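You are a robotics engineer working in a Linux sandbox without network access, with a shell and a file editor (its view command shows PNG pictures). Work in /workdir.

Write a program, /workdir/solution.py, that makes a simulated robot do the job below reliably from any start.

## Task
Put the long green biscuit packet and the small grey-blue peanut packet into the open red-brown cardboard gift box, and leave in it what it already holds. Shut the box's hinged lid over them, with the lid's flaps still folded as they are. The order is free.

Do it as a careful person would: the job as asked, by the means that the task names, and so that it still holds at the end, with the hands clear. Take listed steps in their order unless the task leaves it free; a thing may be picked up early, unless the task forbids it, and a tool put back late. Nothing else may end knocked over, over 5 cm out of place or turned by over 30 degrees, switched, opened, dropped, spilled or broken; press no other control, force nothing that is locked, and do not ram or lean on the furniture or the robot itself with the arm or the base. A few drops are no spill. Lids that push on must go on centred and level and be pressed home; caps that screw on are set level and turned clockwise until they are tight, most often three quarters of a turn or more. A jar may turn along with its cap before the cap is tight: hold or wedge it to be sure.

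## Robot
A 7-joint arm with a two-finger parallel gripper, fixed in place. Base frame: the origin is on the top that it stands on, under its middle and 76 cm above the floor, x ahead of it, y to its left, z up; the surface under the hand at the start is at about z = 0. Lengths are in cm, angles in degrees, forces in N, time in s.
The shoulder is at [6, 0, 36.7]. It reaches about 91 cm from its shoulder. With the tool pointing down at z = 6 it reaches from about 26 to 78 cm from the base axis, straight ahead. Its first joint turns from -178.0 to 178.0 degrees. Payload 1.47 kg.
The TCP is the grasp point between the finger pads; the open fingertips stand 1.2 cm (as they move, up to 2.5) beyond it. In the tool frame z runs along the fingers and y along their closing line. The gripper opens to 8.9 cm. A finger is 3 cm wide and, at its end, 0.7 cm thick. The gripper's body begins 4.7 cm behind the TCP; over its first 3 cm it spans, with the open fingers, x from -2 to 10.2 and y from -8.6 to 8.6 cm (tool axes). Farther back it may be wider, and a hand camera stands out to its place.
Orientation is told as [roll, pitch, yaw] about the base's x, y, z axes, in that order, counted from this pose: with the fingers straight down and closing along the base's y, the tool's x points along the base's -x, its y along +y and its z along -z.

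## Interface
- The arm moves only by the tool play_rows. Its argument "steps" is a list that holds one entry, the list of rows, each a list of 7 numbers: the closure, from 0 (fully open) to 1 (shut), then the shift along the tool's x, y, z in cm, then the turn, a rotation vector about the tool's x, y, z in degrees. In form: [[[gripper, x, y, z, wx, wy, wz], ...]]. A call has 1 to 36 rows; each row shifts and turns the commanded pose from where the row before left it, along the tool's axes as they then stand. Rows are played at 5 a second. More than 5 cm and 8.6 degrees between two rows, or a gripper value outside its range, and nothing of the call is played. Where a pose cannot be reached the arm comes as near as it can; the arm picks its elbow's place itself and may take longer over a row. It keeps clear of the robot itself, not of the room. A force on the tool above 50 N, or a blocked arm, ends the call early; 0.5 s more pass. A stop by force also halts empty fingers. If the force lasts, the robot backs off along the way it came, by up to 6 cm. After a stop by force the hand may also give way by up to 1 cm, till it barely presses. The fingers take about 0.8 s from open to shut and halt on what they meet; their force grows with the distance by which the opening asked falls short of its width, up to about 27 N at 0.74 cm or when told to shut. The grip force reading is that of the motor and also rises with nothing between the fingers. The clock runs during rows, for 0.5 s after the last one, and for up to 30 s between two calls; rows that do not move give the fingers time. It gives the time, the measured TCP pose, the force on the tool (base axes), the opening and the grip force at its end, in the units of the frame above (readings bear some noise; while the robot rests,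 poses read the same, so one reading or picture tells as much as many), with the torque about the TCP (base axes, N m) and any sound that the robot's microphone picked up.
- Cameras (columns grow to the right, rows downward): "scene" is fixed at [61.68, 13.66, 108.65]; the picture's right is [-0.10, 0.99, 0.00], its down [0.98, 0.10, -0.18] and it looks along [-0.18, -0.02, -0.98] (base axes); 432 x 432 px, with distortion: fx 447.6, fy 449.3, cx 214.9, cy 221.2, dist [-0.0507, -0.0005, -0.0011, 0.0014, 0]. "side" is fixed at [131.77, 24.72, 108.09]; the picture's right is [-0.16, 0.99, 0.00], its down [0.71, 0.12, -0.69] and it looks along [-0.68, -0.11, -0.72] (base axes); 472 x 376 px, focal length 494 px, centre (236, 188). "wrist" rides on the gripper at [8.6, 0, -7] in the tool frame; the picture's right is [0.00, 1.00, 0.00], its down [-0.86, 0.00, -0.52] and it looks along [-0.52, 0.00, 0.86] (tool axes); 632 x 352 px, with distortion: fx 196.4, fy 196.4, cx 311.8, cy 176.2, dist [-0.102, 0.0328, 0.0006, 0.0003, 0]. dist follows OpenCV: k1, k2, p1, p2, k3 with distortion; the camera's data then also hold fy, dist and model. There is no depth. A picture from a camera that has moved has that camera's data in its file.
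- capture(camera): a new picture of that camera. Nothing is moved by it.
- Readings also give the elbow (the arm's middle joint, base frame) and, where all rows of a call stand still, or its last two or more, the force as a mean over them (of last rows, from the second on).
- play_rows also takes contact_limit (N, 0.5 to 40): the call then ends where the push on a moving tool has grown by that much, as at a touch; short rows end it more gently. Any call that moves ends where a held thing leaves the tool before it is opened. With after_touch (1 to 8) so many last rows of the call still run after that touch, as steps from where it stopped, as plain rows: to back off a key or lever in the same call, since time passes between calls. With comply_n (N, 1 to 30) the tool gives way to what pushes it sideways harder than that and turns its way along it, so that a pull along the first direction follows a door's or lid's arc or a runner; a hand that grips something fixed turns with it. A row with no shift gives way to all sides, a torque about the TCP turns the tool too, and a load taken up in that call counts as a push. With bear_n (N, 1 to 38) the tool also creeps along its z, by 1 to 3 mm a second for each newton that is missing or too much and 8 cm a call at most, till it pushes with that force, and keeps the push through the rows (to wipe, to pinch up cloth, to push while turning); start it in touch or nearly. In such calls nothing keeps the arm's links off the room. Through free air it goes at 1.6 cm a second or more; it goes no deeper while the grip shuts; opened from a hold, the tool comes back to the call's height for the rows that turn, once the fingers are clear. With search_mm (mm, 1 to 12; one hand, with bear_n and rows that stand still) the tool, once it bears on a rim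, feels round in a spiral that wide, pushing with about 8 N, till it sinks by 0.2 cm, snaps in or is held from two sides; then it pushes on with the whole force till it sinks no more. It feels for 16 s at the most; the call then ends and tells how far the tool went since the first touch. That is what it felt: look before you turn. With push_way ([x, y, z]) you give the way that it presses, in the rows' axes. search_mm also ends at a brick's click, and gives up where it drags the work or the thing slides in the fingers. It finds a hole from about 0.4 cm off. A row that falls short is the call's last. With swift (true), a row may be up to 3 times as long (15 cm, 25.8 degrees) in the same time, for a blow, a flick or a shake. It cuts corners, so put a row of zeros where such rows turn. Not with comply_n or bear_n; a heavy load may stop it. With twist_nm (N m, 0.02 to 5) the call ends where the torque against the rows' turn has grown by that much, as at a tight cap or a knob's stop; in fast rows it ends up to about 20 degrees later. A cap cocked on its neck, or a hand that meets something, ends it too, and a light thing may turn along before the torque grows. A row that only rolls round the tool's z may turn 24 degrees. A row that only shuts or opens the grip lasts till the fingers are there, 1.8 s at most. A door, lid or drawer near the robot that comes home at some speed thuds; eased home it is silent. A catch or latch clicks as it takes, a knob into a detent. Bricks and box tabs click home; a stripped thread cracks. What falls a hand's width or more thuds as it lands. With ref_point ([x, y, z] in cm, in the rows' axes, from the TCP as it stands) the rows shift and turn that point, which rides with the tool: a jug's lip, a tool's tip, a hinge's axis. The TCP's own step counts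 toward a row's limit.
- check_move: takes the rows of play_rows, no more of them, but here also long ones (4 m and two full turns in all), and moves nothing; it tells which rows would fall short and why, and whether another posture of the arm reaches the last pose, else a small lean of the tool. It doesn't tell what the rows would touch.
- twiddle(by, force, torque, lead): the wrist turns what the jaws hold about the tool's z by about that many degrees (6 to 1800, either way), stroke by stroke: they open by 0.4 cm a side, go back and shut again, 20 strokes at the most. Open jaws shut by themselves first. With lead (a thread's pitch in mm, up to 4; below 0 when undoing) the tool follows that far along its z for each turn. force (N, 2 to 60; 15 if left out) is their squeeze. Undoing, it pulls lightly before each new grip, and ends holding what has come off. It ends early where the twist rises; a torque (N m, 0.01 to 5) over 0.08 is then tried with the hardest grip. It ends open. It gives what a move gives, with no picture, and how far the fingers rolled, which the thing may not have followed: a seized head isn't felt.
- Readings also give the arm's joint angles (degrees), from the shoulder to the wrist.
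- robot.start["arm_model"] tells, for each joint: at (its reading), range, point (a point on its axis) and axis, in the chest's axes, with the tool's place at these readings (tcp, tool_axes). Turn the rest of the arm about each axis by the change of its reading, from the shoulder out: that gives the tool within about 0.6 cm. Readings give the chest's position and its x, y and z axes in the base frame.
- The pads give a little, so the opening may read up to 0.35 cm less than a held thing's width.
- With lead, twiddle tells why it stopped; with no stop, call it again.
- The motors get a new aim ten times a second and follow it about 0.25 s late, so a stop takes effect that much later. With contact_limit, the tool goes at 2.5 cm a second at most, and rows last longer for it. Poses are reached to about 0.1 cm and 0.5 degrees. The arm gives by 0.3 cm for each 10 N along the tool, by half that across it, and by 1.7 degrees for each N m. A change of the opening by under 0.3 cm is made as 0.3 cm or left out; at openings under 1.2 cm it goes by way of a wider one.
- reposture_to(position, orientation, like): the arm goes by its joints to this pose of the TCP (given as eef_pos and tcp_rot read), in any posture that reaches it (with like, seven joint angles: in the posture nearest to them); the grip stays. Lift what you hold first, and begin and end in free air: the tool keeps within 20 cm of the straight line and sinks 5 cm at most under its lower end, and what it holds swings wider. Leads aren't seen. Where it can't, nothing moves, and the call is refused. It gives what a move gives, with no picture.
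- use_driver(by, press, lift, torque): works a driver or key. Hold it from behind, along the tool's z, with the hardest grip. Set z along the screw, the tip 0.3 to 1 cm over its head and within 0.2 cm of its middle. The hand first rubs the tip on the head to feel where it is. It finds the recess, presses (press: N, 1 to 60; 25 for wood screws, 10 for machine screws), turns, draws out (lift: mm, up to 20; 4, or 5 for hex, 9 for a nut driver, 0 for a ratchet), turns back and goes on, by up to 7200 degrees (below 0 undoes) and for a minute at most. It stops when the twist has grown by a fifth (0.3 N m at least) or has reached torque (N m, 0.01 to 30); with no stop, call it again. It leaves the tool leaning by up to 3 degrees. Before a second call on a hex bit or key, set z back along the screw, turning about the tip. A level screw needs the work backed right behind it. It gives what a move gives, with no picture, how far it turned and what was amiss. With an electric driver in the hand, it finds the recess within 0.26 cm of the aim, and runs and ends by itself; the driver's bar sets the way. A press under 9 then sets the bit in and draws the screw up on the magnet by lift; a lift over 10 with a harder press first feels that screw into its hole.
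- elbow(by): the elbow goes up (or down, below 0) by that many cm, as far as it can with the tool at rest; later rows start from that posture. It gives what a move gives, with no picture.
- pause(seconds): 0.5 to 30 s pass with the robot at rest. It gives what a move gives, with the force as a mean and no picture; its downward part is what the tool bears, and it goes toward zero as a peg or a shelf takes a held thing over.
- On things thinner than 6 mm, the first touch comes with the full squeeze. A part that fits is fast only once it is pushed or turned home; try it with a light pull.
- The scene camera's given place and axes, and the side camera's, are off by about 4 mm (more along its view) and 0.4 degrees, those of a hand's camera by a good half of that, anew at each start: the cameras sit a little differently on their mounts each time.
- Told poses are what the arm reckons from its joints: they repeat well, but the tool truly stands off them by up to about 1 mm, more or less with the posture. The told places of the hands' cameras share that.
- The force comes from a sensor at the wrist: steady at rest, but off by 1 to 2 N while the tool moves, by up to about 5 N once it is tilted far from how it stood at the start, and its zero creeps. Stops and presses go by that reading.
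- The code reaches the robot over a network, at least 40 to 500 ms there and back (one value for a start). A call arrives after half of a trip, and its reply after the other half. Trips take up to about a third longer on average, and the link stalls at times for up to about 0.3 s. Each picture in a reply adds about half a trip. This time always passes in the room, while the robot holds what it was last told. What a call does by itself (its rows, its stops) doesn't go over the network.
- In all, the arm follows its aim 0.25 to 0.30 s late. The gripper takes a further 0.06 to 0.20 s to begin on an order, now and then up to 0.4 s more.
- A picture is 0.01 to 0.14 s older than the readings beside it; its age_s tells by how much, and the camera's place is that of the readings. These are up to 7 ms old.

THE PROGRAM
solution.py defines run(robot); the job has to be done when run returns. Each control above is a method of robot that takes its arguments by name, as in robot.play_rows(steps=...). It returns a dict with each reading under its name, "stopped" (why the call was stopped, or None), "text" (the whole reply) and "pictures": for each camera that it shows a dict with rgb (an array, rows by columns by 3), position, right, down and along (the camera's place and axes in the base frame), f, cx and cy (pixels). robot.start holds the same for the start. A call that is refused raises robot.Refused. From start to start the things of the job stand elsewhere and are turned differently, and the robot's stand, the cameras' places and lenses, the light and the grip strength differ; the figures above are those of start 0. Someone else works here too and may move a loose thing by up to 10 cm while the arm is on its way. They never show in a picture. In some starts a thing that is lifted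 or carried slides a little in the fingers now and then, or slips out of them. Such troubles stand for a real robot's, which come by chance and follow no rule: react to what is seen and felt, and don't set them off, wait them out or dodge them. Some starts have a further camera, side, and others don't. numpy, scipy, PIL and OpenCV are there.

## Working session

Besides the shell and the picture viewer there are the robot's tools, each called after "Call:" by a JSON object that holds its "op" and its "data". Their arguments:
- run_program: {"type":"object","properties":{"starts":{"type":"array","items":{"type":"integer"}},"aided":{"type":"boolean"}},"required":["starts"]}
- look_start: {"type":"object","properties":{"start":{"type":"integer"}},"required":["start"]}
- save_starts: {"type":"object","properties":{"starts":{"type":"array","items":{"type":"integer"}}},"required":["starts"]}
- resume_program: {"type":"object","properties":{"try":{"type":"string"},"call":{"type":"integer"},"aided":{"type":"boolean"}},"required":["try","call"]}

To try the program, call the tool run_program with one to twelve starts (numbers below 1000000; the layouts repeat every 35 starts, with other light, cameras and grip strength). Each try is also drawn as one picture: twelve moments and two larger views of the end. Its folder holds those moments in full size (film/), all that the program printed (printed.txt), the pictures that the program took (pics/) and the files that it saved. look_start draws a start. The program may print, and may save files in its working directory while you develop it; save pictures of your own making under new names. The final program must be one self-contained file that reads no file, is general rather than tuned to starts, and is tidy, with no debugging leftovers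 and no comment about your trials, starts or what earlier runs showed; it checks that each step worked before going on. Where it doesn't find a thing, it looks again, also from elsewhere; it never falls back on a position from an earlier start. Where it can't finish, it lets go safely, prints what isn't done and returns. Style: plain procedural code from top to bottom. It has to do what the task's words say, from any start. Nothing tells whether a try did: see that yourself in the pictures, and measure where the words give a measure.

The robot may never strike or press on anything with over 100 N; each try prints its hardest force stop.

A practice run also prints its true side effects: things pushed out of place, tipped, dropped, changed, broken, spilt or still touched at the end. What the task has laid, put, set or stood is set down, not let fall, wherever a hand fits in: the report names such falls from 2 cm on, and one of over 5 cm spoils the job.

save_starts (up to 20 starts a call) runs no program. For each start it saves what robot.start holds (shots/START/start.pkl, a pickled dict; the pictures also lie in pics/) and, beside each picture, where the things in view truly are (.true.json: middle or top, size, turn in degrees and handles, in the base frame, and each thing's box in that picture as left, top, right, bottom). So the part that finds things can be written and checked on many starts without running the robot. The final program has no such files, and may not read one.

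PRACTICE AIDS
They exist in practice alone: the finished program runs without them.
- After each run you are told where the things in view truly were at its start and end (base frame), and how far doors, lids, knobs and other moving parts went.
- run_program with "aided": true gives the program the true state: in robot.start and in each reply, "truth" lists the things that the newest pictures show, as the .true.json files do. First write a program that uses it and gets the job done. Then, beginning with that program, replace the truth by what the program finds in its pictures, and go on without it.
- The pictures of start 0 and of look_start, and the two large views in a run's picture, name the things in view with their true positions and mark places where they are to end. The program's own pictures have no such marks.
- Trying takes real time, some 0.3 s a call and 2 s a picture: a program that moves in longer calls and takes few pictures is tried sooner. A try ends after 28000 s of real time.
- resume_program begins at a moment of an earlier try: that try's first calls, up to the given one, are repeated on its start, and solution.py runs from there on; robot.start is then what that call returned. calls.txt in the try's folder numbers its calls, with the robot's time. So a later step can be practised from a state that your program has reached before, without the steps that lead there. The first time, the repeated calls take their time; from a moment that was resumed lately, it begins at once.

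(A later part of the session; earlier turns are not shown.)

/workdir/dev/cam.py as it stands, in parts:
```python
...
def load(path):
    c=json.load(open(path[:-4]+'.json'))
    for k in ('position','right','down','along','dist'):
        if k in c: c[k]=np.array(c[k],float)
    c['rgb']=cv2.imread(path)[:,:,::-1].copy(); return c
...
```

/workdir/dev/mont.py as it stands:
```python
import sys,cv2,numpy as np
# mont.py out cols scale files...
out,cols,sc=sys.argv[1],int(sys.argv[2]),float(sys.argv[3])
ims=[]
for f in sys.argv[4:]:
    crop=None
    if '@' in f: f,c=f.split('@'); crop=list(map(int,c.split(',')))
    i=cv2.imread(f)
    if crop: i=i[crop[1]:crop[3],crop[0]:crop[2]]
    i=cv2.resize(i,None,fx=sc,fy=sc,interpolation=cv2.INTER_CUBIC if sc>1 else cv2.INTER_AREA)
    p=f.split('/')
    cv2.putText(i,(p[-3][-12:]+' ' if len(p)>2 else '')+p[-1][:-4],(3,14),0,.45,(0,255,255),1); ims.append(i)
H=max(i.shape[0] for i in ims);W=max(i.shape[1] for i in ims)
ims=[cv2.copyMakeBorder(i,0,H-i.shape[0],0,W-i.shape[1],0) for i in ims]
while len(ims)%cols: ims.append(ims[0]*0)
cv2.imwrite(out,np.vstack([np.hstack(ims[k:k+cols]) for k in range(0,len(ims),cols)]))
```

```bash
cd /workdir; cut -c1-230 runs/008_start0/log.txt | head -120
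```

```text
  pic scene bisc [39.6, 3.0, 1.0] -84.0 t0 [0.0, 2.0] gift [37.4, 21.3, 3.2] 35.0 t0 [0.0, 6.3] pean [76.1, -1.6, 1.0] -102.0 t0 [0.0, 2.0]
  pic wrist bisc [39.6, 3.0, 1.0] -84.0 t0 [0.0, 2.0] gift [37.4, 21.3, 3.2] 35.0 t0 [0.0, 6.3] pean [76.1, -1.6, 1.0] -102.0 t0 [0.0, 2.0]
  pic side bisc [39.6, 3.0, 1.0] -84.0 t0 [0.0, 2.0] gift [37.4, 21.3, 3.2] 35.0 t0 [0.0, 6.3] pean [76.1, -1.6, 1.0] -102.0 t0 [0.0, 2.0]
find_boxes (100.00) -> (([ 37.5  20.7  36.  100. ] 0.64) ([ 37.5  20.7  36.  100. ] 0.64) ([ 14.5  80.9 -12.  100. ] 0.24) ([ 16.9  82.5 262.  100. ] 0.22)) [4.6]
    9.0 at [37.83, 22.72, 28.02] [0.0, 3.8, 80.8] gap 8.88 F [-0.1, 0.4, 0.3] J [38, -10, -1, 135, -3, 58, 138] 
  pic wrist bisc [39.6, 3.0, 1.0] -84.0 t0 [0.0, 2.0] gift [37.4, 21.3, 3.2] 35.0 t0 [0.0, 6.3] pean [76.1, -1.6, 1.0] -102.0 t0 [0.0, 2.0]
    10.6 at [32.85, 23.44, 27.99] [0.0, 3.8, 80.7] gap 8.88 F [0.3, 0.4, 0.1] J [40, -16, 2, 141, -2, 58, 143] 
  pic wrist bisc [39.6, 3.0, 1.0] -84.0 t0 [0.0, 2.0] gift [37.4, 21.3, 3.2] 35.0 t0 [0.0, 6.3] pean [76.1, -1.6, 1.0] -102.0 t0 [0.0, 2.0]
    14.1 at [35.48, 20.99, 27.96] [0.1, 3.6, 170.9] gap 8.88 F [0.4, 0.1, 0.0] J [36, -19, 0, 145, -3, 52, 48] 
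  pic wrist bisc [39.6, 3.0, 1.0] -84.0 t0 [0.0, 2.0] gift [37.4, 21.3, 3.2] 35.0 t0 [0.0, 6.3] pean [76.1, -1.6, 1.0] -102.0 t0 [0.0, 2.0]
    15.7 at [34.68, 16.05, 27.99] [0.0, 3.6, 170.7] gap 8.88 F [-0.2, 0.2, 0.2] J [34, -27, -3, 151, -5, 53, 43] 
  pic wrist bisc [39.6, 3.0, 1.0] -84.0 t0 [0.0, 2.0] gift [37.4, 21.3, 3.2] 35.0 t0 [0.0, 6.3] pean [76.1, -1.6, 1.0] -102.0 t0 [0.0, 2.0]
mount_error ([ 37.5  20.7  36.  100. ]) -> [ 0.19  0.45  0.02 -0.18 -0.35  0.33] [0.2]
fit_box 4 ([ 37.2  21.3  35.6 100. ] 0.91)
fit_lid ([ 37.2  21.3  35.6 100. ] <33>) -> [ 37.2  21.3  35.6 100. ] [0.8]
inspect_box ([ 37.5  20.7  36.  100. ]) -> ({} {} {} {}) [3.4]
  pic scene bisc [39.6, 3.0, 1.0] -84.0 t0 [0.0, 2.0] gift [37.4, 21.3, 3.2] 35.0 t0 [0.0, 6.3] pean [76.1, -1.6, 1.0] -102.0 t0 [0.0, 2.0]
  pic wrist bisc [39.6, 3.0, 1.0] -84.0 t0 [0.0, 2.0] gift [37.4, 21.3, 3.2] 35.0 t0 [0.0, 6.3] pean [76.1, -1.6, 1.0] -102.0 t0 [0.0, 2.0]
  pic side bisc [39.6, 3.0, 1.0] -84.0 t0 [0.0, 2.0] gift [37.4, 21.3, 3.2] 35.0 t0 [0.0, 6.3] pean [76.1, -1.6, 1.0] -102.0 t0 [0.0, 2.0]
find_packets (biscuit packet) -> (([ 39.4   2.4 280.    1.3] 0.80) ([56.8 22.8 80.   1.3] 0.38) ([ 67.   23.4 260.    1.3] 0.30) ([75.4 -3.  80.   1.3] 0.30)) [3.7]
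    24.6 at [38.61, 2.29, 27.98] [0.0, 3.5, -175.9] gap 8.88 F [0.0, 0.1, 0.2] J [4, -28, 0, 152, 0, 52, 0] 
  pic wrist bisc [39.6, 3.0, 1.0] -84.0 t0 [0.0, 2.0] gift [37.4, 21.3, 3.2] 35.0 t0 [0.0, 6.3] pean [76.1, -1.6, 1.0] -102.0 t0 [0.0, 2.0]
    26.1 at [39.02, -2.69, 27.97] [0.1, 3.5, -176.0] gap 8.88 F [0.3, 0.2, 0.5] J [0, -27, -5, 151, -2, 52, -7] 
  pic wrist bisc [39.6, 3.0, 1.0] -84.0 t0 [0.0, 2.0] gift [37.4, 21.3, 3.2] 35.0 t0 [0.0, 6.3] pean [76.1, -1.6, 1.0] -102.0 t0 [0.0, 2.0]
fit_packet (biscuit packet [ 39.4   2.4 280.    1.3] 14.00) -> ([ 39.55   2.95 276.     1.3 ] 0.86) [0.4]
plan_transfer (biscuit packet [ 39.55   2.95 276.     1.3 ]) -> ([ -1.58 -14.68  -1.89   0.22   3.47  -0.     2.7  -89.92 -16.76   0.16] 0.86) [2.6]
    31.0 at [41.36, 2.87, 27.91] [-1.9, -14.9, -175.5] gap 8.88 F [0.5, 0.1, 0.0] J [4, -7, -1, 131, 2, 71, -1] 
  pic wrist bisc [39.6, 3.0, 1.0] -84.0 t0 [0.0, 2.0] gift [37.4, 21.3, 3.2] 35.0 t0 [0.0, 6.3] pean [76.1, -1.6, 1.0] -102.0 t0 [0.0, 2.0]
fit_box 1 ([ 37.05  21.15  35.2  100.  ] 0.94)
box_shift () -> None [0.1]
    33.2 at [40.35, 2.87, 10.47] [-2.0, -14.9, -175.5] gap 7.28 F [0.5, 0.1, 0.3] J [4, 14, 0, 141, 3, 40, -3] 
  pic wrist bisc [39.6, 3.0, 1.0] -84.0 t0 [0.0, 2.0] gift [37.4, 21.3, 3.2] 35.0 t0 [0.0, 6.3] pean [76.1, -1.6, 1.0] -102.0 t0 [0.0, 2.0]
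fit_packet (biscuit packet [ 39.55   2.95 276.     1.3 ] 3.00) -> ([ 39.35   3.05 276.     1.3 ] 0.81) [0.3]
    34.9 at [39.99, 3.05, 6.99] [-2.0, -14.9, -175.5] gap 7.28 F [0.4, 0.3, 0.2] J [4, 19, 0, 142, 4, 34, -3] 
    37.6 at [39.78, 3.02, 2.96] [-2.0, -14.9, -175.5] gap 7.28 F [0.3, 0.0, 0.1] J [4, 27, 0, 141, 4, 28, -4] 
    39.3 at [39.78, 3.01, 2.96] [-2.0, -14.9, -175.5] gap 3.64 F [0.4, -0.1, 0.4] J [4, 27, 0, 141, 4, 28, -4] 
  pic wrist bisc [39.6, 3.1, 0.8] None tNone None gift [37.4, 21.3, 3.2] 35.0 t0 [0.0, 6.3] pean [76.1, -1.6, 1.0] -102.0 t0 [0.0, 2.0]
    41.1 at [39.97, 3.04, 6.96] [-2.0, -14.8, -175.5] gap 3.6 F [0.0, 0.1, -0.4] J [4, 19, 0, 142, 4, 34, -3] 
  pic wrist bisc [39.8, 3.2, 4.8] None tNone None gift [37.4, 21.3, 3.2] 35.0 t0 [0.0, 6.3] pean [76.1, -1.6, 1.0] -102.0 t0 [0.0, 2.0]
held [ 0.07 -0.01  0.01] swing -0.1 q 0.94
    43.5 at [41.16, 2.9, 27.99] [-2.0, -14.8, -175.6] gap 3.6 F [0.4, 0.1, -0.1] J [4, -7, 0, 131, 2, 71, -1] 
plan_place (biscuit packet <15>) -> ([  3.3   -0.04   2.74 -90.41 -15.3    1.94] 0.69) [0.7]
in_reach () -> True [0.0]
    46.9 at [40.1, 22.99, 27.96] [2.2, -15.5, 124.9] gap 3.6 F [0.4, 0.0, -0.3] J [12, -5, 14, 130, 19, 60, 71] 
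  pic wrist bisc [40.0, 23.1, 25.8] None tNone None gift [37.4, 21.3, 3.2] 35.0 t0 [0.0, 6.3] pean [76.1, -1.6, 1.0] -102.0 t0 [0.0, 2.0]
held [-0.02  0.06  0.16] swing -0.2 q 0.81
box_shift () -> None [0.0]
    49.2 at [40.18, 22.91, 11.18] [1.9, -15.3, 125.1] gap 3.6 F [0.1, -0.1, -0.2] J [14, 17, 15, 138, 21, 32, 65] 
    52.9 at [40.22, 22.98, 4.69] [1.9, -15.3, 125.1] gap 3.6 F [0.2, 0.1, 0.2] J [14, 29, 15, 136, 21, 22, 62] 
    54.4 at [40.22, 22.97, 4.69] [1.9, -15.3, 125.1] gap 6.2 F [0.2, 0.1, 0.2] J [14, 29, 15, 136, 21, 22, 62] 
    56.5 at [40.17, 22.97, 9.65] [1.9, -15.3, 125.1] gap 6.2 F [0.1, -0.3, -0.1] J [14, 19, 15, 137, 21, 29, 64] 
    58.4 at [40.21, 22.92, 27.92] [1.9, -15.3, 125.0] gap 6.2 F [0.3, 0.0, -0.4] J [13, -5, 14, 130, 18, 60, 71] 
lay_in_box (biscuit packet) -> True [1.0]
  pic wrist bisc [40.1, 23.0, 1.0] None tNone None gift [37.4, 21.3, 3.2] 35.0 t0 [0.0, 6.3] pean [76.1, -1.6, 1.0] -102.0 t0 [0.0, 2.0]
fit_packet (biscuit packet [ 37.2  21.3  35.6 100. ] 6.00 -0.10) -> ([ 40.15  23.2  216.     1.3 ] 0.73) [0.8]
packet_in_box (biscuit packet) -> [  3.5   -0.17 180.4    1.3 ] [0.8]
  pic scene bisc [40.1, 23.0, 1.0] None tNone None gift [37.4, 21.3, 3.2] 35.0 t0 [0.0, 6.3] pean [76.1, -1.6, 1.0] -102.0 t0 [0.0, 2.0]
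  pic wrist bisc [40.1, 23.0, 1.0] None tNone None gift [37.4, 21.3, 3.2] 35.0 t0 [0.0, 6.3] pean [76.1, -1.6, 1.0] -102.0 t0 [0.0, 2.0]
  pic side bisc [40.1, 23.0, 1.0] None tNone None gift [37.4, 21.3, 3.2] 35.0 t0 [0.0, 6.3] pean [76.1, -1.6, 1.0] -102.0 t0 [0.0, 2.0]
find_packets (peanut packet) -> (([ 76.6  -2.4 260.    1.3] 0.85) ([ 56.8  22.8 260.    1.3] 0.52) ([ 38.2   2.4 100.    1.3] 0.47) ([ 10.   -2.4 160.    1.3] 0.46)) [3.7]
    67.5 at [75.83, -2.28, 28.01] [0.1, 3.5, 178.4] gap 6.2 F [0.2, 0.1, 0.3] J [-2, 49, 1, 53, -1, 74, 0] 
  pic wrist bisc [40.1, 23.0, 1.0] None tNone None gift [37.4, 21.3, 3.2] 35.0 t0 [0.0, 6.3] pean [76.1, -1.6, 1.0] -102.0 t0 [0.0, 2.0]
    69.1 at [75.66, -7.29, 27.99] [0.1, 3.5, 178.4] gap 6.2 F [0.1, 0.5, -0.1] J [-6, 50, 0, 52, 0, 75, -4] 
  pic wrist bisc [40.1, 23.0, 1.0] None tNone None gift [37.4, 21.3, 3.2] 35.0 t0 [0.0, 6.3] pean [76.1, -1.6, 1.0] -102.0 t0 [0.0, 2.0]
fit_packet (peanut packet [ 76.6  -2.4 260.    1.3] 14.00) -> ([ 76.1  -1.6 258.    1.3] 0.89) [0.3]
plan_transfer (peanut packet [ 76.1  -1.6 258.    1.3]) -> ([176.51 -16.15  -0.93   0.27   1.76   0.26   3.32 -88.71 -21.59   0.36] 0.39) [2.3]
    77.1 at [73.88, -0.84, 27.94] [-1.0, -16.1, -15.7] gap 6.2 F [-0.1, 0.3, 0.1] J [2, 32, -2, 85, -6, 47, -160] 
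  pic wrist bisc [40.1, 23.0, 1.0] None tNone None gift [37.4, 21.3, 3.2] 35.0 t0 [0.0, 6.3] pean [76.1, -1.6, 1.0] -102.0 t0 [0.0, 2.0]
box_shift () -> None [0.0]
    79.3 at [75.06, -1.29, 10.33] [-1.0, -16.1, -15.7] gap 8.32 F [0.1, 0.2, 0.0] J [1, 50, -2, 86, -8, 29, -157] 
  pic wrist bisc [40.1, 23.0, 1.0] None tNone None gift [37.4, 21.3, 3.2] 35.0 t0 [0.0, 6.3] pean [76.1, -1.6, 1.0] -102.0 t0 [0.0, 2.0]
fit_packet (peanut packet [ 76.1  -1.6 258.    1.3] 3.00) -> ([ 76.7   -1.65 258.     1.3 ] 0.84) [0.3]
    81.1 at [75.95, -1.46, 6.87] [-0.9, -16.1, -15.7] gap 8.32 F [-0.2, 0.3, 0.3] J [2, 56, -3, 81, -7, 28, -158] 
    83.8 at [76.31, -1.47, 2.89] [-0.9, -16.1, -15.7] gap 8.32 F [-0.1, 0.1, 0.1] J [2, 62, -3, 77, -7, 26, -158] 
    85.4 at [76.32, -1.51, 2.93] [-1.0, -16.2, -15.7] gap 3.92 F [0.1, -0.2, 0.9] J [2, 62, -3, 77, -7, 26, -158] 
  pic wrist bisc [40.1, 23.0, 1.0] None tNone None gift [37.4, 21.3, 3.2] 35.0 t0 [0.0, 6.3] pean [76.2, -1.6, 1.0] None tNone None
    87.2 at [75.99, -1.39, 6.83] [-0.9, -16.1, -15.7] gap 3.92 F [-0.1, 0.6, 0.1] J [1, 56, -2, 81, -8, 28, -158] 
  pic wrist bisc [40.1, 23.0, 1.0] None tNone None gift [37.4, 21.3, 3.2] 35.0 t0 [0.0, 6.3] pean [75.9, -1.5, 4.7] None tNone None
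held [ 0.16 -0.03  0.28] swing -0.0 q 0.89
    89.7 at [74.48, -0.93, 27.98] [-0.9, -16.2, -15.7] gap 3.92 F [-0.3, 0.3, 0.3] J [1, 34, -1, 83, -7, 48, -160] 
plan_place (peanut packet <15>) -> ([  2.11   0.07   3.19 -94.74 -18.87   5.3 ] 0.14) [0.6]
in_reach () -> True [0.0]
    97.6 at [39.33, 22.2, 27.95] [5.3, -18.8, 120.9] gap 3.92 F [0.5, -0.5, -0.3] J [28, -4, -4, 130, 20, 63, 72] 
  pic wrist bisc [40.1, 23.0, 1.0] None tNone None gift [37.4, 21.3, 3.2] 35.0 t0 [0.0, 6.3] pean [39.2, 22.3, 25.7] None tNone None
held [-1.62 -0.86 -0.48] swing -2.1 q 0.32
lay_in_box (peanut packet) -> False [0.7]
  pic wrist bisc [40.1, 23.0, 1.0] None tNone None gift [37.4, 21.3, 3.2] 35.0 t0 [0.0, 6.3] pean [39.2, 22.3, 25.7] None tNone None
fit_packet (peanut packet [ 37.2  21.3  35.6 100. ] 6.00 -0.10) -> ([ 37.35  17.6  218.     3.3 ] 0.34) [1.2]
packet_in_box (peanut packet) -> None [1.2]
  pic scene bisc [40.1, 23.0, 1.0] None tNone None gift [37.4, 21.3, 3.2] 35.0 t0 [0.0, 6.3] pean [39.3, 22.3, 25.7] None tNone None
  pic wrist bisc [40.1, 23.0, 1.0] None tNone None gift [37.4, 21.3, 3.2] 35.0 t0 [0.0, 6.3] pean [39.3, 22.3, 25.7] None tNone None
  pic side bisc [40.1, 23.0, 1.0] None tNone None gift [37.4, 21.3, 3.2] 35.0 t0 [0.0, 6.3] pean [39.3, 22.3, 25.7] None tNone None
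find_packets (peanut packet) -> (([ 35.2  -3.  220.    1.3] 0.43) ([ 10.   -1.2 160.    1.3] 0.42) ([ 56.2  24.  200.    1.3] 0.39) ([ 38.8  84.  260.    1.3] 0.39)) [1.4]
    104.0 at [34.34, -2.99, 27.93] [0.2, 3.6, 174.3] gap 3.92 F [0.1, 0.6, 0.2] J [-6, -38, 0, 159, 0, 56, 0] 
  pic wrist bisc [40.1, 23.0, 1.0] None tNone None gift [37.4, 21.3, 3.2] 35.0 t0 [0.0, 6.3] pean [35.1, -2.8, 25.9] None tNone None
    105.6 at [33.82, -7.93, 27.94] [0.0, 3.6, 174.2] gap 3.92 F [0.1, 0.2, 0.0] J [-10, -37, -6, 158, -4, 55, -7] 
  pic wrist bisc [40.1, 23.0, 1.0] None tNone None gift [37.4, 21.3, 3.2] 35.0 t0 [0.0, 6.3] pean [34.5, -7.8, 25.8] None tNone None
fit_packet (peanut packet [ 35.2  -3.  220.    1.3] 14.00) -> ([ 23.45   2.05 294.     1.3 ] 0.48) [0.5]
    109.2 at [18.56, -18.7, 28.01] [-19.9, -4.6, 178.9] gap 3.92 F [-0.4, -0.4, -0.1] J [-63, -29, 1, 151, 6, 78, -63] 
  pic wrist bisc [40.1, 23.0, 1.0] None tNone None gift [37.4, 21.3, 3.2] 35.0 t0 [0.0, 6.3] pean [19.0, -17.8, 26.0] None tNone None
    110.9 at [18.35, -23.42, 27.98] [-19.9, -4.7, 178.9] gap 3.92 F [0.0, 0.0, 0.1] J [-64, -20, -2, 144, 4, 77, -65] 
  pic wrist bisc [40.1, 23.0, 1.0] None tNone None gift [37.4, 21.3, 3.2] 35.0 t0 [0.0, 6.3] pean [18.8, -22.5, 26.0] None tNone None
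fit_packet (peanut packet [ 10.   -1.2 160.    1.3] 14.00) -> ([ -1.85   0.55 272.     1.3 ] 0.44) [0.4]
    114.5 at [50.5, 0.05, 27.97] [0.2, 3.9, 179.8] gap 3.92 F [-0.3, 0.2, 0.2] J [-4, -4, 4, 131, 0, 50, 0] 
  pic scene bisc [40.1, 23.0, 1.0] None tNone None gift [37.4, 21.3, 3.2] 35.0 t0 [0.0, 6.3] pean [51.2, 0.2, 25.9] None tNone None
  pic wrist bisc [40.1, 23.0, 1.0] None tNone None gift [37.4, 21.3, 3.2] 35.0 t0 [0.0, 6.3] pean [51.2, 0.2, 25.9] None tNone None
  pic side bisc [40.1, 23.0, 1.0] None tNone None gift [37.4, 21.3, 3.2] 35.0 t0 [0.0, 6.3] pean [51.2, 0.2, 25.9] None tNone None
find_packets (peanut packet) -> (([25.6 -6.  80.   1.3] 0.45) ([ 50.8  -2.4 240.    1.3] 0.41) ([-0.2 64.8 80.   1.3] 0.40) ([ 56.2  24.  200.    1.3] 0.39)) [1.6]
    119.0 at [28.25, -6.84, 27.99] [-0.1, -2.4, 163.2] gap 3.92 F [0.2, 0.0, -0.1] J [-17, -46, -1, 162, 0, 67, 0] 
  pic wrist bisc [40.1, 23.0, 1.0] None tNone None gift [37.4, 21.3, 3.2] 35.0 t0 [0.0, 6.3] pean [28.8, -6.8, 25.8] None tNone None
    120.6 at [26.81, -11.59, 27.93] [-0.1, -2.5, 163.2] gap 3.92 F [0.1, 0.3, 0.2] J [-21, -45, -7, 161, -6, 66, -7] 
  pic wrist bisc [40.1, 23.0, 1.0] None tNone None gift [37.4, 21.3, 3.2] 35.0 t0 [0.0, 6.3] pean [27.3, -11.5, 25.7] None tNone None
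fit_packet (peanut packet [25.6 -6.  80.   1.3] 14.00) -> ([ 14.95   1.6  280.     1.3 ] 0.49) [0.4]
    123.6 at [50.04, -2.29, 27.96] [0.3, 3.5, 176.7] gap 3.92 F [0.2, 0.1, 0.2] J [-4, -5, 2, 131, 0, 50, 1] 
  pic wrist bisc [40.1, 23.0, 1.0] None tNone None gift [37.4, 21.3, 3.2] 35.0 t0 [0.0, 6.3] pean [50.7, -2.1, 25.8] None tNone None
    125.1 at [49.65, -7.34, 27.93] [0.2, 3.6, 176.6] gap 3.92 F [0.1, 0.0, 0.2] J [-7, -4, -2, 131, 0, 50, -6] 
  pic wrist bisc [40.1, 23.0, 1.0] None tNone None gift [37.4, 21.3, 3.2] 35.0 t0 [0.0, 6.3] pean [50.4, -7.1, 25.8] None tNone None
fit_packet (peanut packet [ 50.8  -2.4 240.    1.3] 14.00) -> ([ 39.1   2.3 298.    1.3] 0.49) [0.4]
    129.2 at [34.6, 33.97, 28.04] [0.0, 3.9, -130.1] gap 3.92 F [0.2, -0.1, -0.1] J [48, -4, 2, 131, 0, 50, 0] 
  pic scene bisc [40.1, 23.0, 1.0] None tNone None gift [37.4, 21.3, 3.2] 35.0 t0 [0.0, 6.3] pean [34.9, 34.7, 25.9] None tNone None
```

View /workdir/runs/008_start0/film.png

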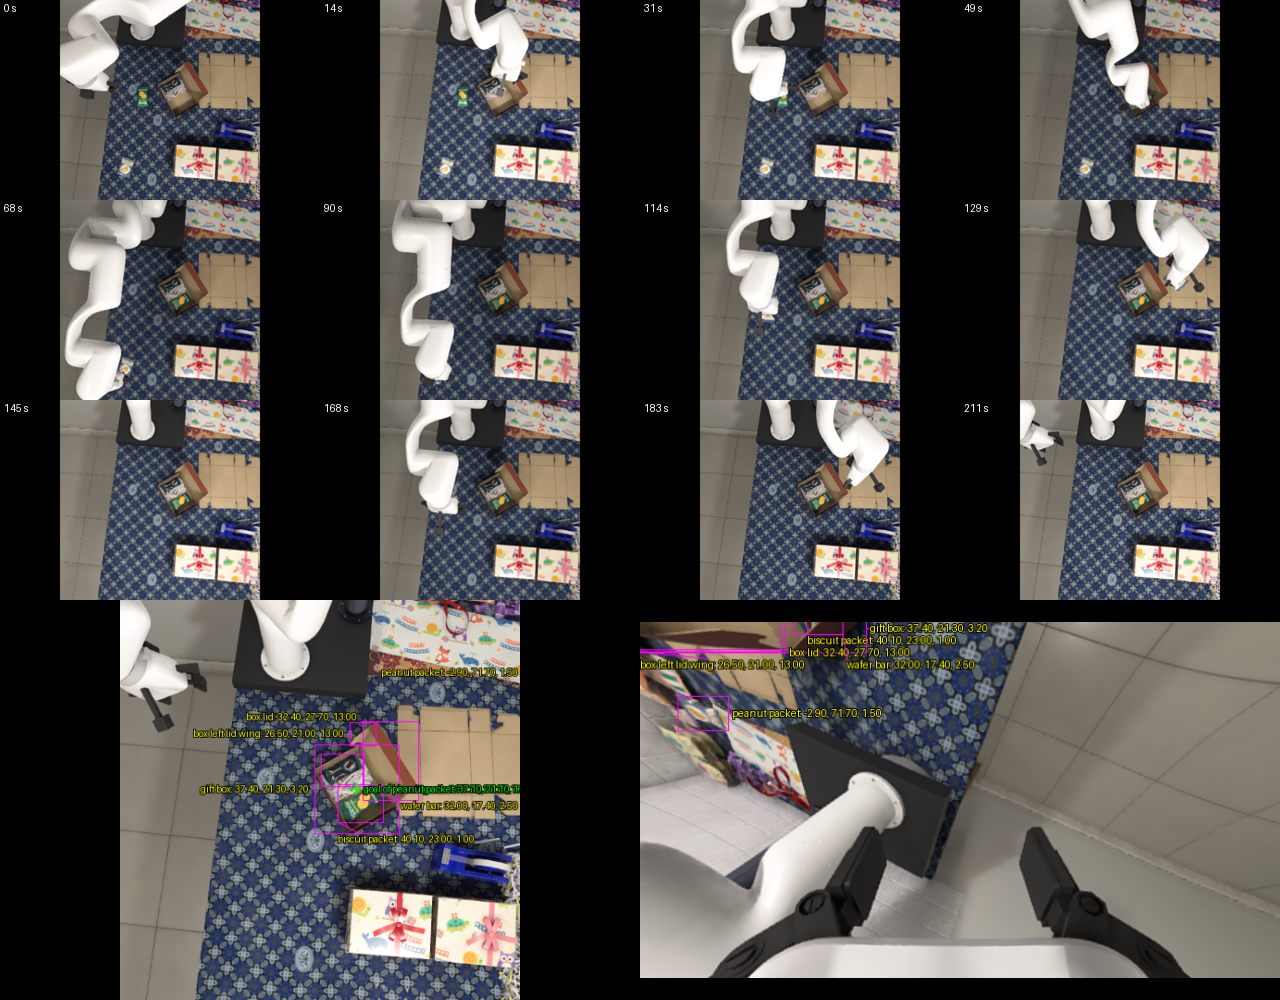

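```bash
cd /workdir && ls runs/008_start0/pics | grep wrist.png | head -24 | tr '\n' ' '; grep -n "FAILED" runs/008_start0/log.txt | cut -c1-250; W=($(ls runs/008_start0/pics/*wrist.png)); python3 dev/mont.py pics/a.png 3 1.3 $(for i in 10 11 12 19 20 21; do echo ${W[$i]}@120,40,512,352; done)
```

```text
000_wrist.png 002_wrist.png 006_wrist.png 008_wrist.png 011_wrist.png 013_wrist.png 015_wrist.png 019_wrist.png 021_wrist.png 024_wrist.png 026_wrist.png 031_wrist.png 033_wrist.png 038_wrist.png 046_wrist.png 048_wrist.png 052_wrist.png 054_wrist.png 057_wrist.png 059_wrist.png 064_wrist.png 066_wrist.png 072_wrist.png 073_wrist.png 
```

View /workdir/pics/a.png

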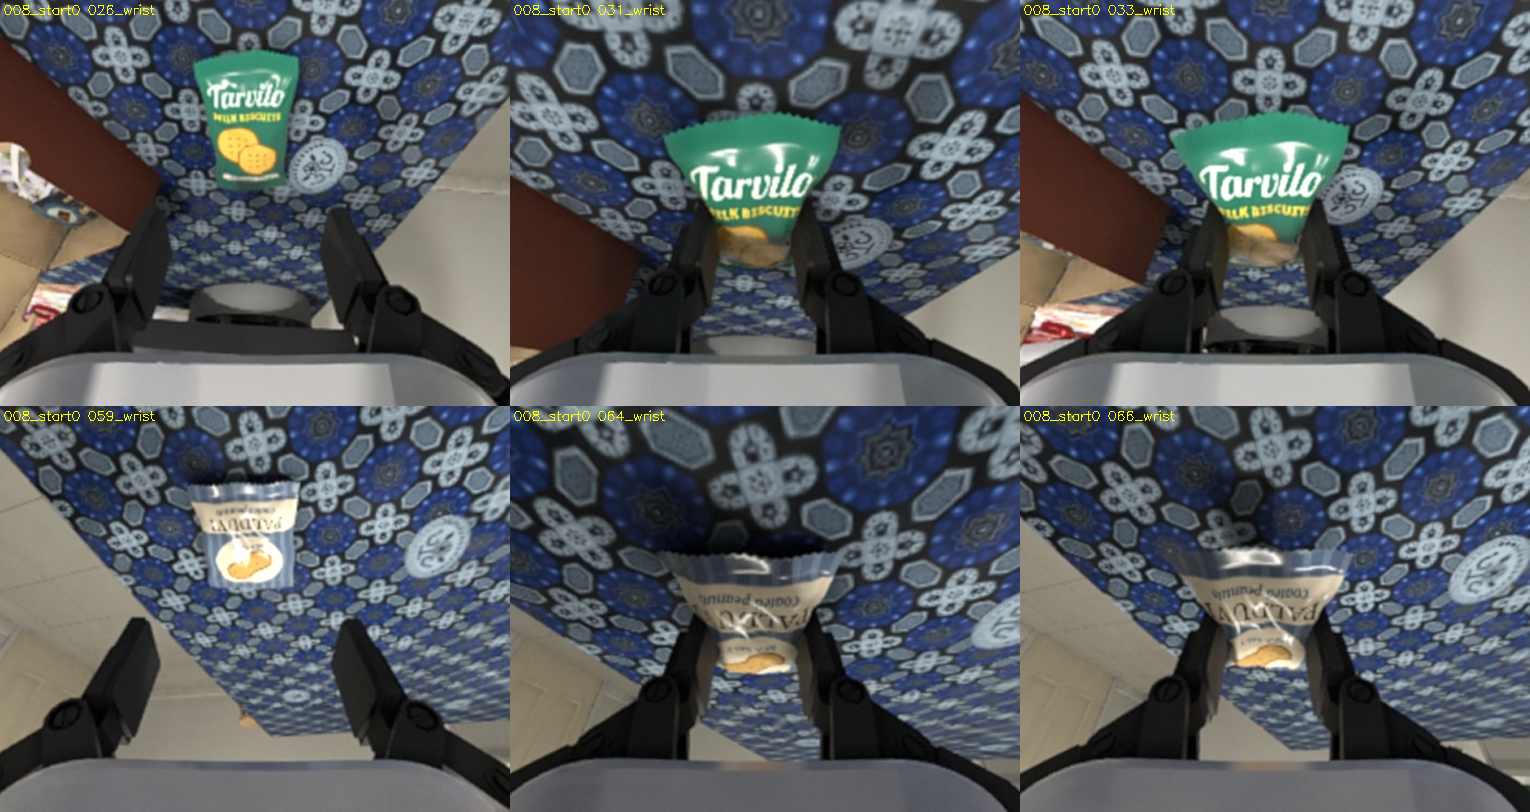

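```bash
cd /workdir && python3 dev/mont.py pics/a.png 3 1.3 $(for i in 038 046 072; do echo runs/008_start0/pics/${i}_wrist.png@120,40,512,352; done); grep -n " at \|pic wrist" runs/008_start0/log.txt | sed -n '78,140p' | sed 's/bisc.*pean/pean/' | cut -c1-110 | grep -B3 -A2 "1.5\]" | head -12
```

```text
136:    150.0 at [-3.52, 71.77, 28.05] [-1.4, -19.8, 82.6] gap 8.32 F [0.0, -0.5, 0.1] J [100, 40, -1, 74, -9,
138:  pic wrist pean [-8.8, 85.8, 1.0] 2.0 t0 [0.0, 2.0]
141:    156.5 at [34.31, -2.97, 27.94] [0.1, 3.6, 174.0] gap 8.32 F [-0.1, 0.1, 0.2] J [-6, -38, 0, 159, 0, 56
142:  pic wrist pean [-2.9, 71.7, 1.5] None tNone None
143:    158.1 at [33.81, -7.92, 28.0] [0.1, 3.6, 174.2] gap 8.32 F [0.2, 0.1, -0.1] J [-10, -38, -6, 158, -4, 
144:  pic wrist pean [-2.9, 71.7, 1.5] None tNone None
146:    162.4 at [55.46, 23.47, 28.05] [-0.2, 3.6, -154.3] gap 8.32 F [0.1, 0.3, 0.3] J [26, 15, -1, 107, 0, 5
147:  pic wrist pean [-2.9, 71.7, 1.5] None tNone None
148:    164.8 at [57.62, 19.1, 27.97] [-0.2, 3.6, -154.3] gap 8.32 F [-0.2, 0.2, 0.2] J [22, 15, -2, 107, 1, 5
149:  pic wrist pean [-2.9, 71.7, 1.5] None tNone None
151:    167.6 at [50.4, -0.0, 28.01] [-0.2, 3.8, -179.8] gap 8.32 F [-0.2, 0.0, 0.3] J [0, -4, 0, 131, 0, 50, 
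153:  pic wrist pean [-2.9, 71.7, 1.5] None tNone None
```

View /workdir/pics/a.png

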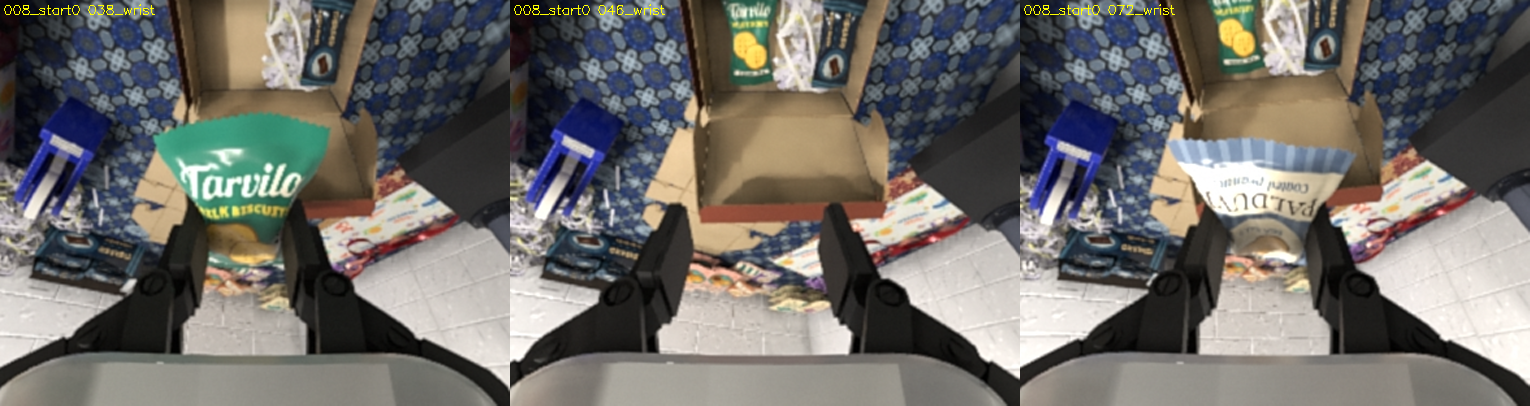

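```bash
cd /workdir && python3 - <<'E'
import json,collections,numpy as np
for s in range(40):
    D=collections.defaultdict(set)
    for c in ['scene','wrist','side']:
        for t in json.load(open(f'shots/{s}/pics/000_{c}.true.json'))['things']:
            if any(k in t['name'] for k in('packet','peanut','biscuit')): D[t['name']].add((*np.round(t['centre']).astype(int).tolist(),))
    if s<3 or any(len(v)>1 for v in D.values()) or len(D)>2: print(s,dict(D))
E
ls runs/008_start0/pics | grep wrist.png | sed -n '36,44p' | tr '\n' ' '; sed -n 126,140p runs/008_start0/log.txt | cut -c1-200; W=($(ls runs/008_start0/pics/*wrist.png)); python3 dev/mont.py pics/a.png 2 1.2 ${W[35]} ${W[36]} ${W[37]} ${W[38]}
```

```text
0 {'biscuit packet': {(40, 3, 1)}, 'peanut packet': {(76, -2, 1)}}
1 {'biscuit packet': {(81, 5, 1)}, 'peanut packet': {(26, 6, 1)}}
2 {'biscuit packet': {(37, 48, 1)}, 'peanut packet': {(21, 28, 1)}}
106_wrist.png 109_wrist.png 112_wrist.png 114_wrist.png 117_wrist.png 120_wrist.png 123_wrist.png 125_wrist.png 127_wrist.png     136.9 at [5.33, 64.41, 27.97] [0.1, 3.7, -84.8] gap 3.92 F [0.1, -0.1, -0.1] J [92, 34, -1, 79, 1, 64, -5] 
  pic wrist bisc [40.1, 23.0, 1.0] None tNone None gift [37.4, 21.3, 3.2] 35.0 t0 [0.0, 6.3] pean [5.0, 65.1, 25.8] None tNone None pean [3.6, 83.2, 4.2] -12.0 t13 [2.5, 5.9] pean [-2.3, 76.6, 1.1] -6
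fit_packet (peanut packet [ 0.4 64.8 80.   1.3] 14.00) -> ([-2.5 76.8 -2.   1.3] 0.64) [0.5]
plan_transfer (peanut packet [-2.5 76.8 -2.   1.3]) -> ([174.75 -19.85  -1.34   0.54   1.79   0.27   3.34 -97.84 -22.8    2.55] 0.58) [3.3]
    145.4 at [-3.5, 71.75, 27.98] [-1.4, -20.1, 82.6] gap 3.92 F [0.0, 0.1, 0.1] J [100, 40, -1, 74, -9, 47, -158] 
  pic wrist bisc [40.1, 23.0, 1.0] None tNone None gift [37.4, 21.3, 3.2] 35.0 t0 [0.0, 6.3] pean [-3.3, 71.9, 25.7] None tNone None pean [3.6, 83.2, 4.2] -12.0 t13 [2.5, 5.9] pean [-2.3, 76.6, 1.1] -
box_shift () -> None [0.0]
    147.5 at [-2.94, 74.86, 10.36] [-1.5, -19.7, 82.6] gap 8.32 F [0.2, -0.2, -0.3] J [99, 62, -2, 65, -9, 35, -157] 
  pic wrist bisc [40.1, 23.0, 1.0] None tNone None gift [37.4, 21.3, 3.2] 35.0 t0 [0.0, 6.3] pean [-3.0, 71.7, 1.6] None tNone None pean [-2.3, 76.6, 0.8] None tNone None pean [3.6, 83.2, 4.2] -12.0 t
fit_packet (peanut packet [-2.5 76.8 -2.   1.3] 3.00) -> ([ -2.55  75.55 180.     1.3 ] 0.54) [0.4]
    150.0 at [-3.52, 71.77, 28.05] [-1.4, -19.8, 82.6] gap 8.32 F [0.0, -0.5, 0.1] J [100, 40, -1, 74, -9, 48, -158] 
  pic scene bisc [40.1, 23.0, 1.0] None tNone None gift [37.4, 21.3, 3.2] 35.0 t0 [0.0, 6.3] pean [-3.0, 71.7, 1.5] None tNone None pean [3.6, 83.2, 4.2] -12.0 t13 [2.5, 5.9] pean [-2.3, 76.6, 0.8] No
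  pic wrist bisc [40.1, 23.0, 1.0] None tNone None gift [37.4, 21.3, 3.2] 35.0 t0 [0.0, 6.3] pean [-3.0, 71.7, 1.5] None tNone None pean [3.6, 83.2, 4.2] -12.0 t13 [2.5, 5.9] pean [-2.3, 76.6, 0.8] No
  pic side bisc [40.1, 23.0, 1.0] None tNone None gift [37.4, 21.3, 3.2] 35.0 t0 [0.0, 6.3] pean [-2.9, 71.7, 1.5] None tNone None pean [3.6, 83.2, 4.2] -12.0 t13 [2.5, 5.9] pean [-2.3, 76.6, 0.8] Non
find_packets (peanut packet) -> (([ 35.2  -3.  220.    1.3] 0.43) ([ 56.2  24.  200.    1.3] 0.39) ([ 50.2  12.  220.    1.3] 0.39) ([ 82.6  12.6 140.    1.3] 0.38)) [1.4]
```

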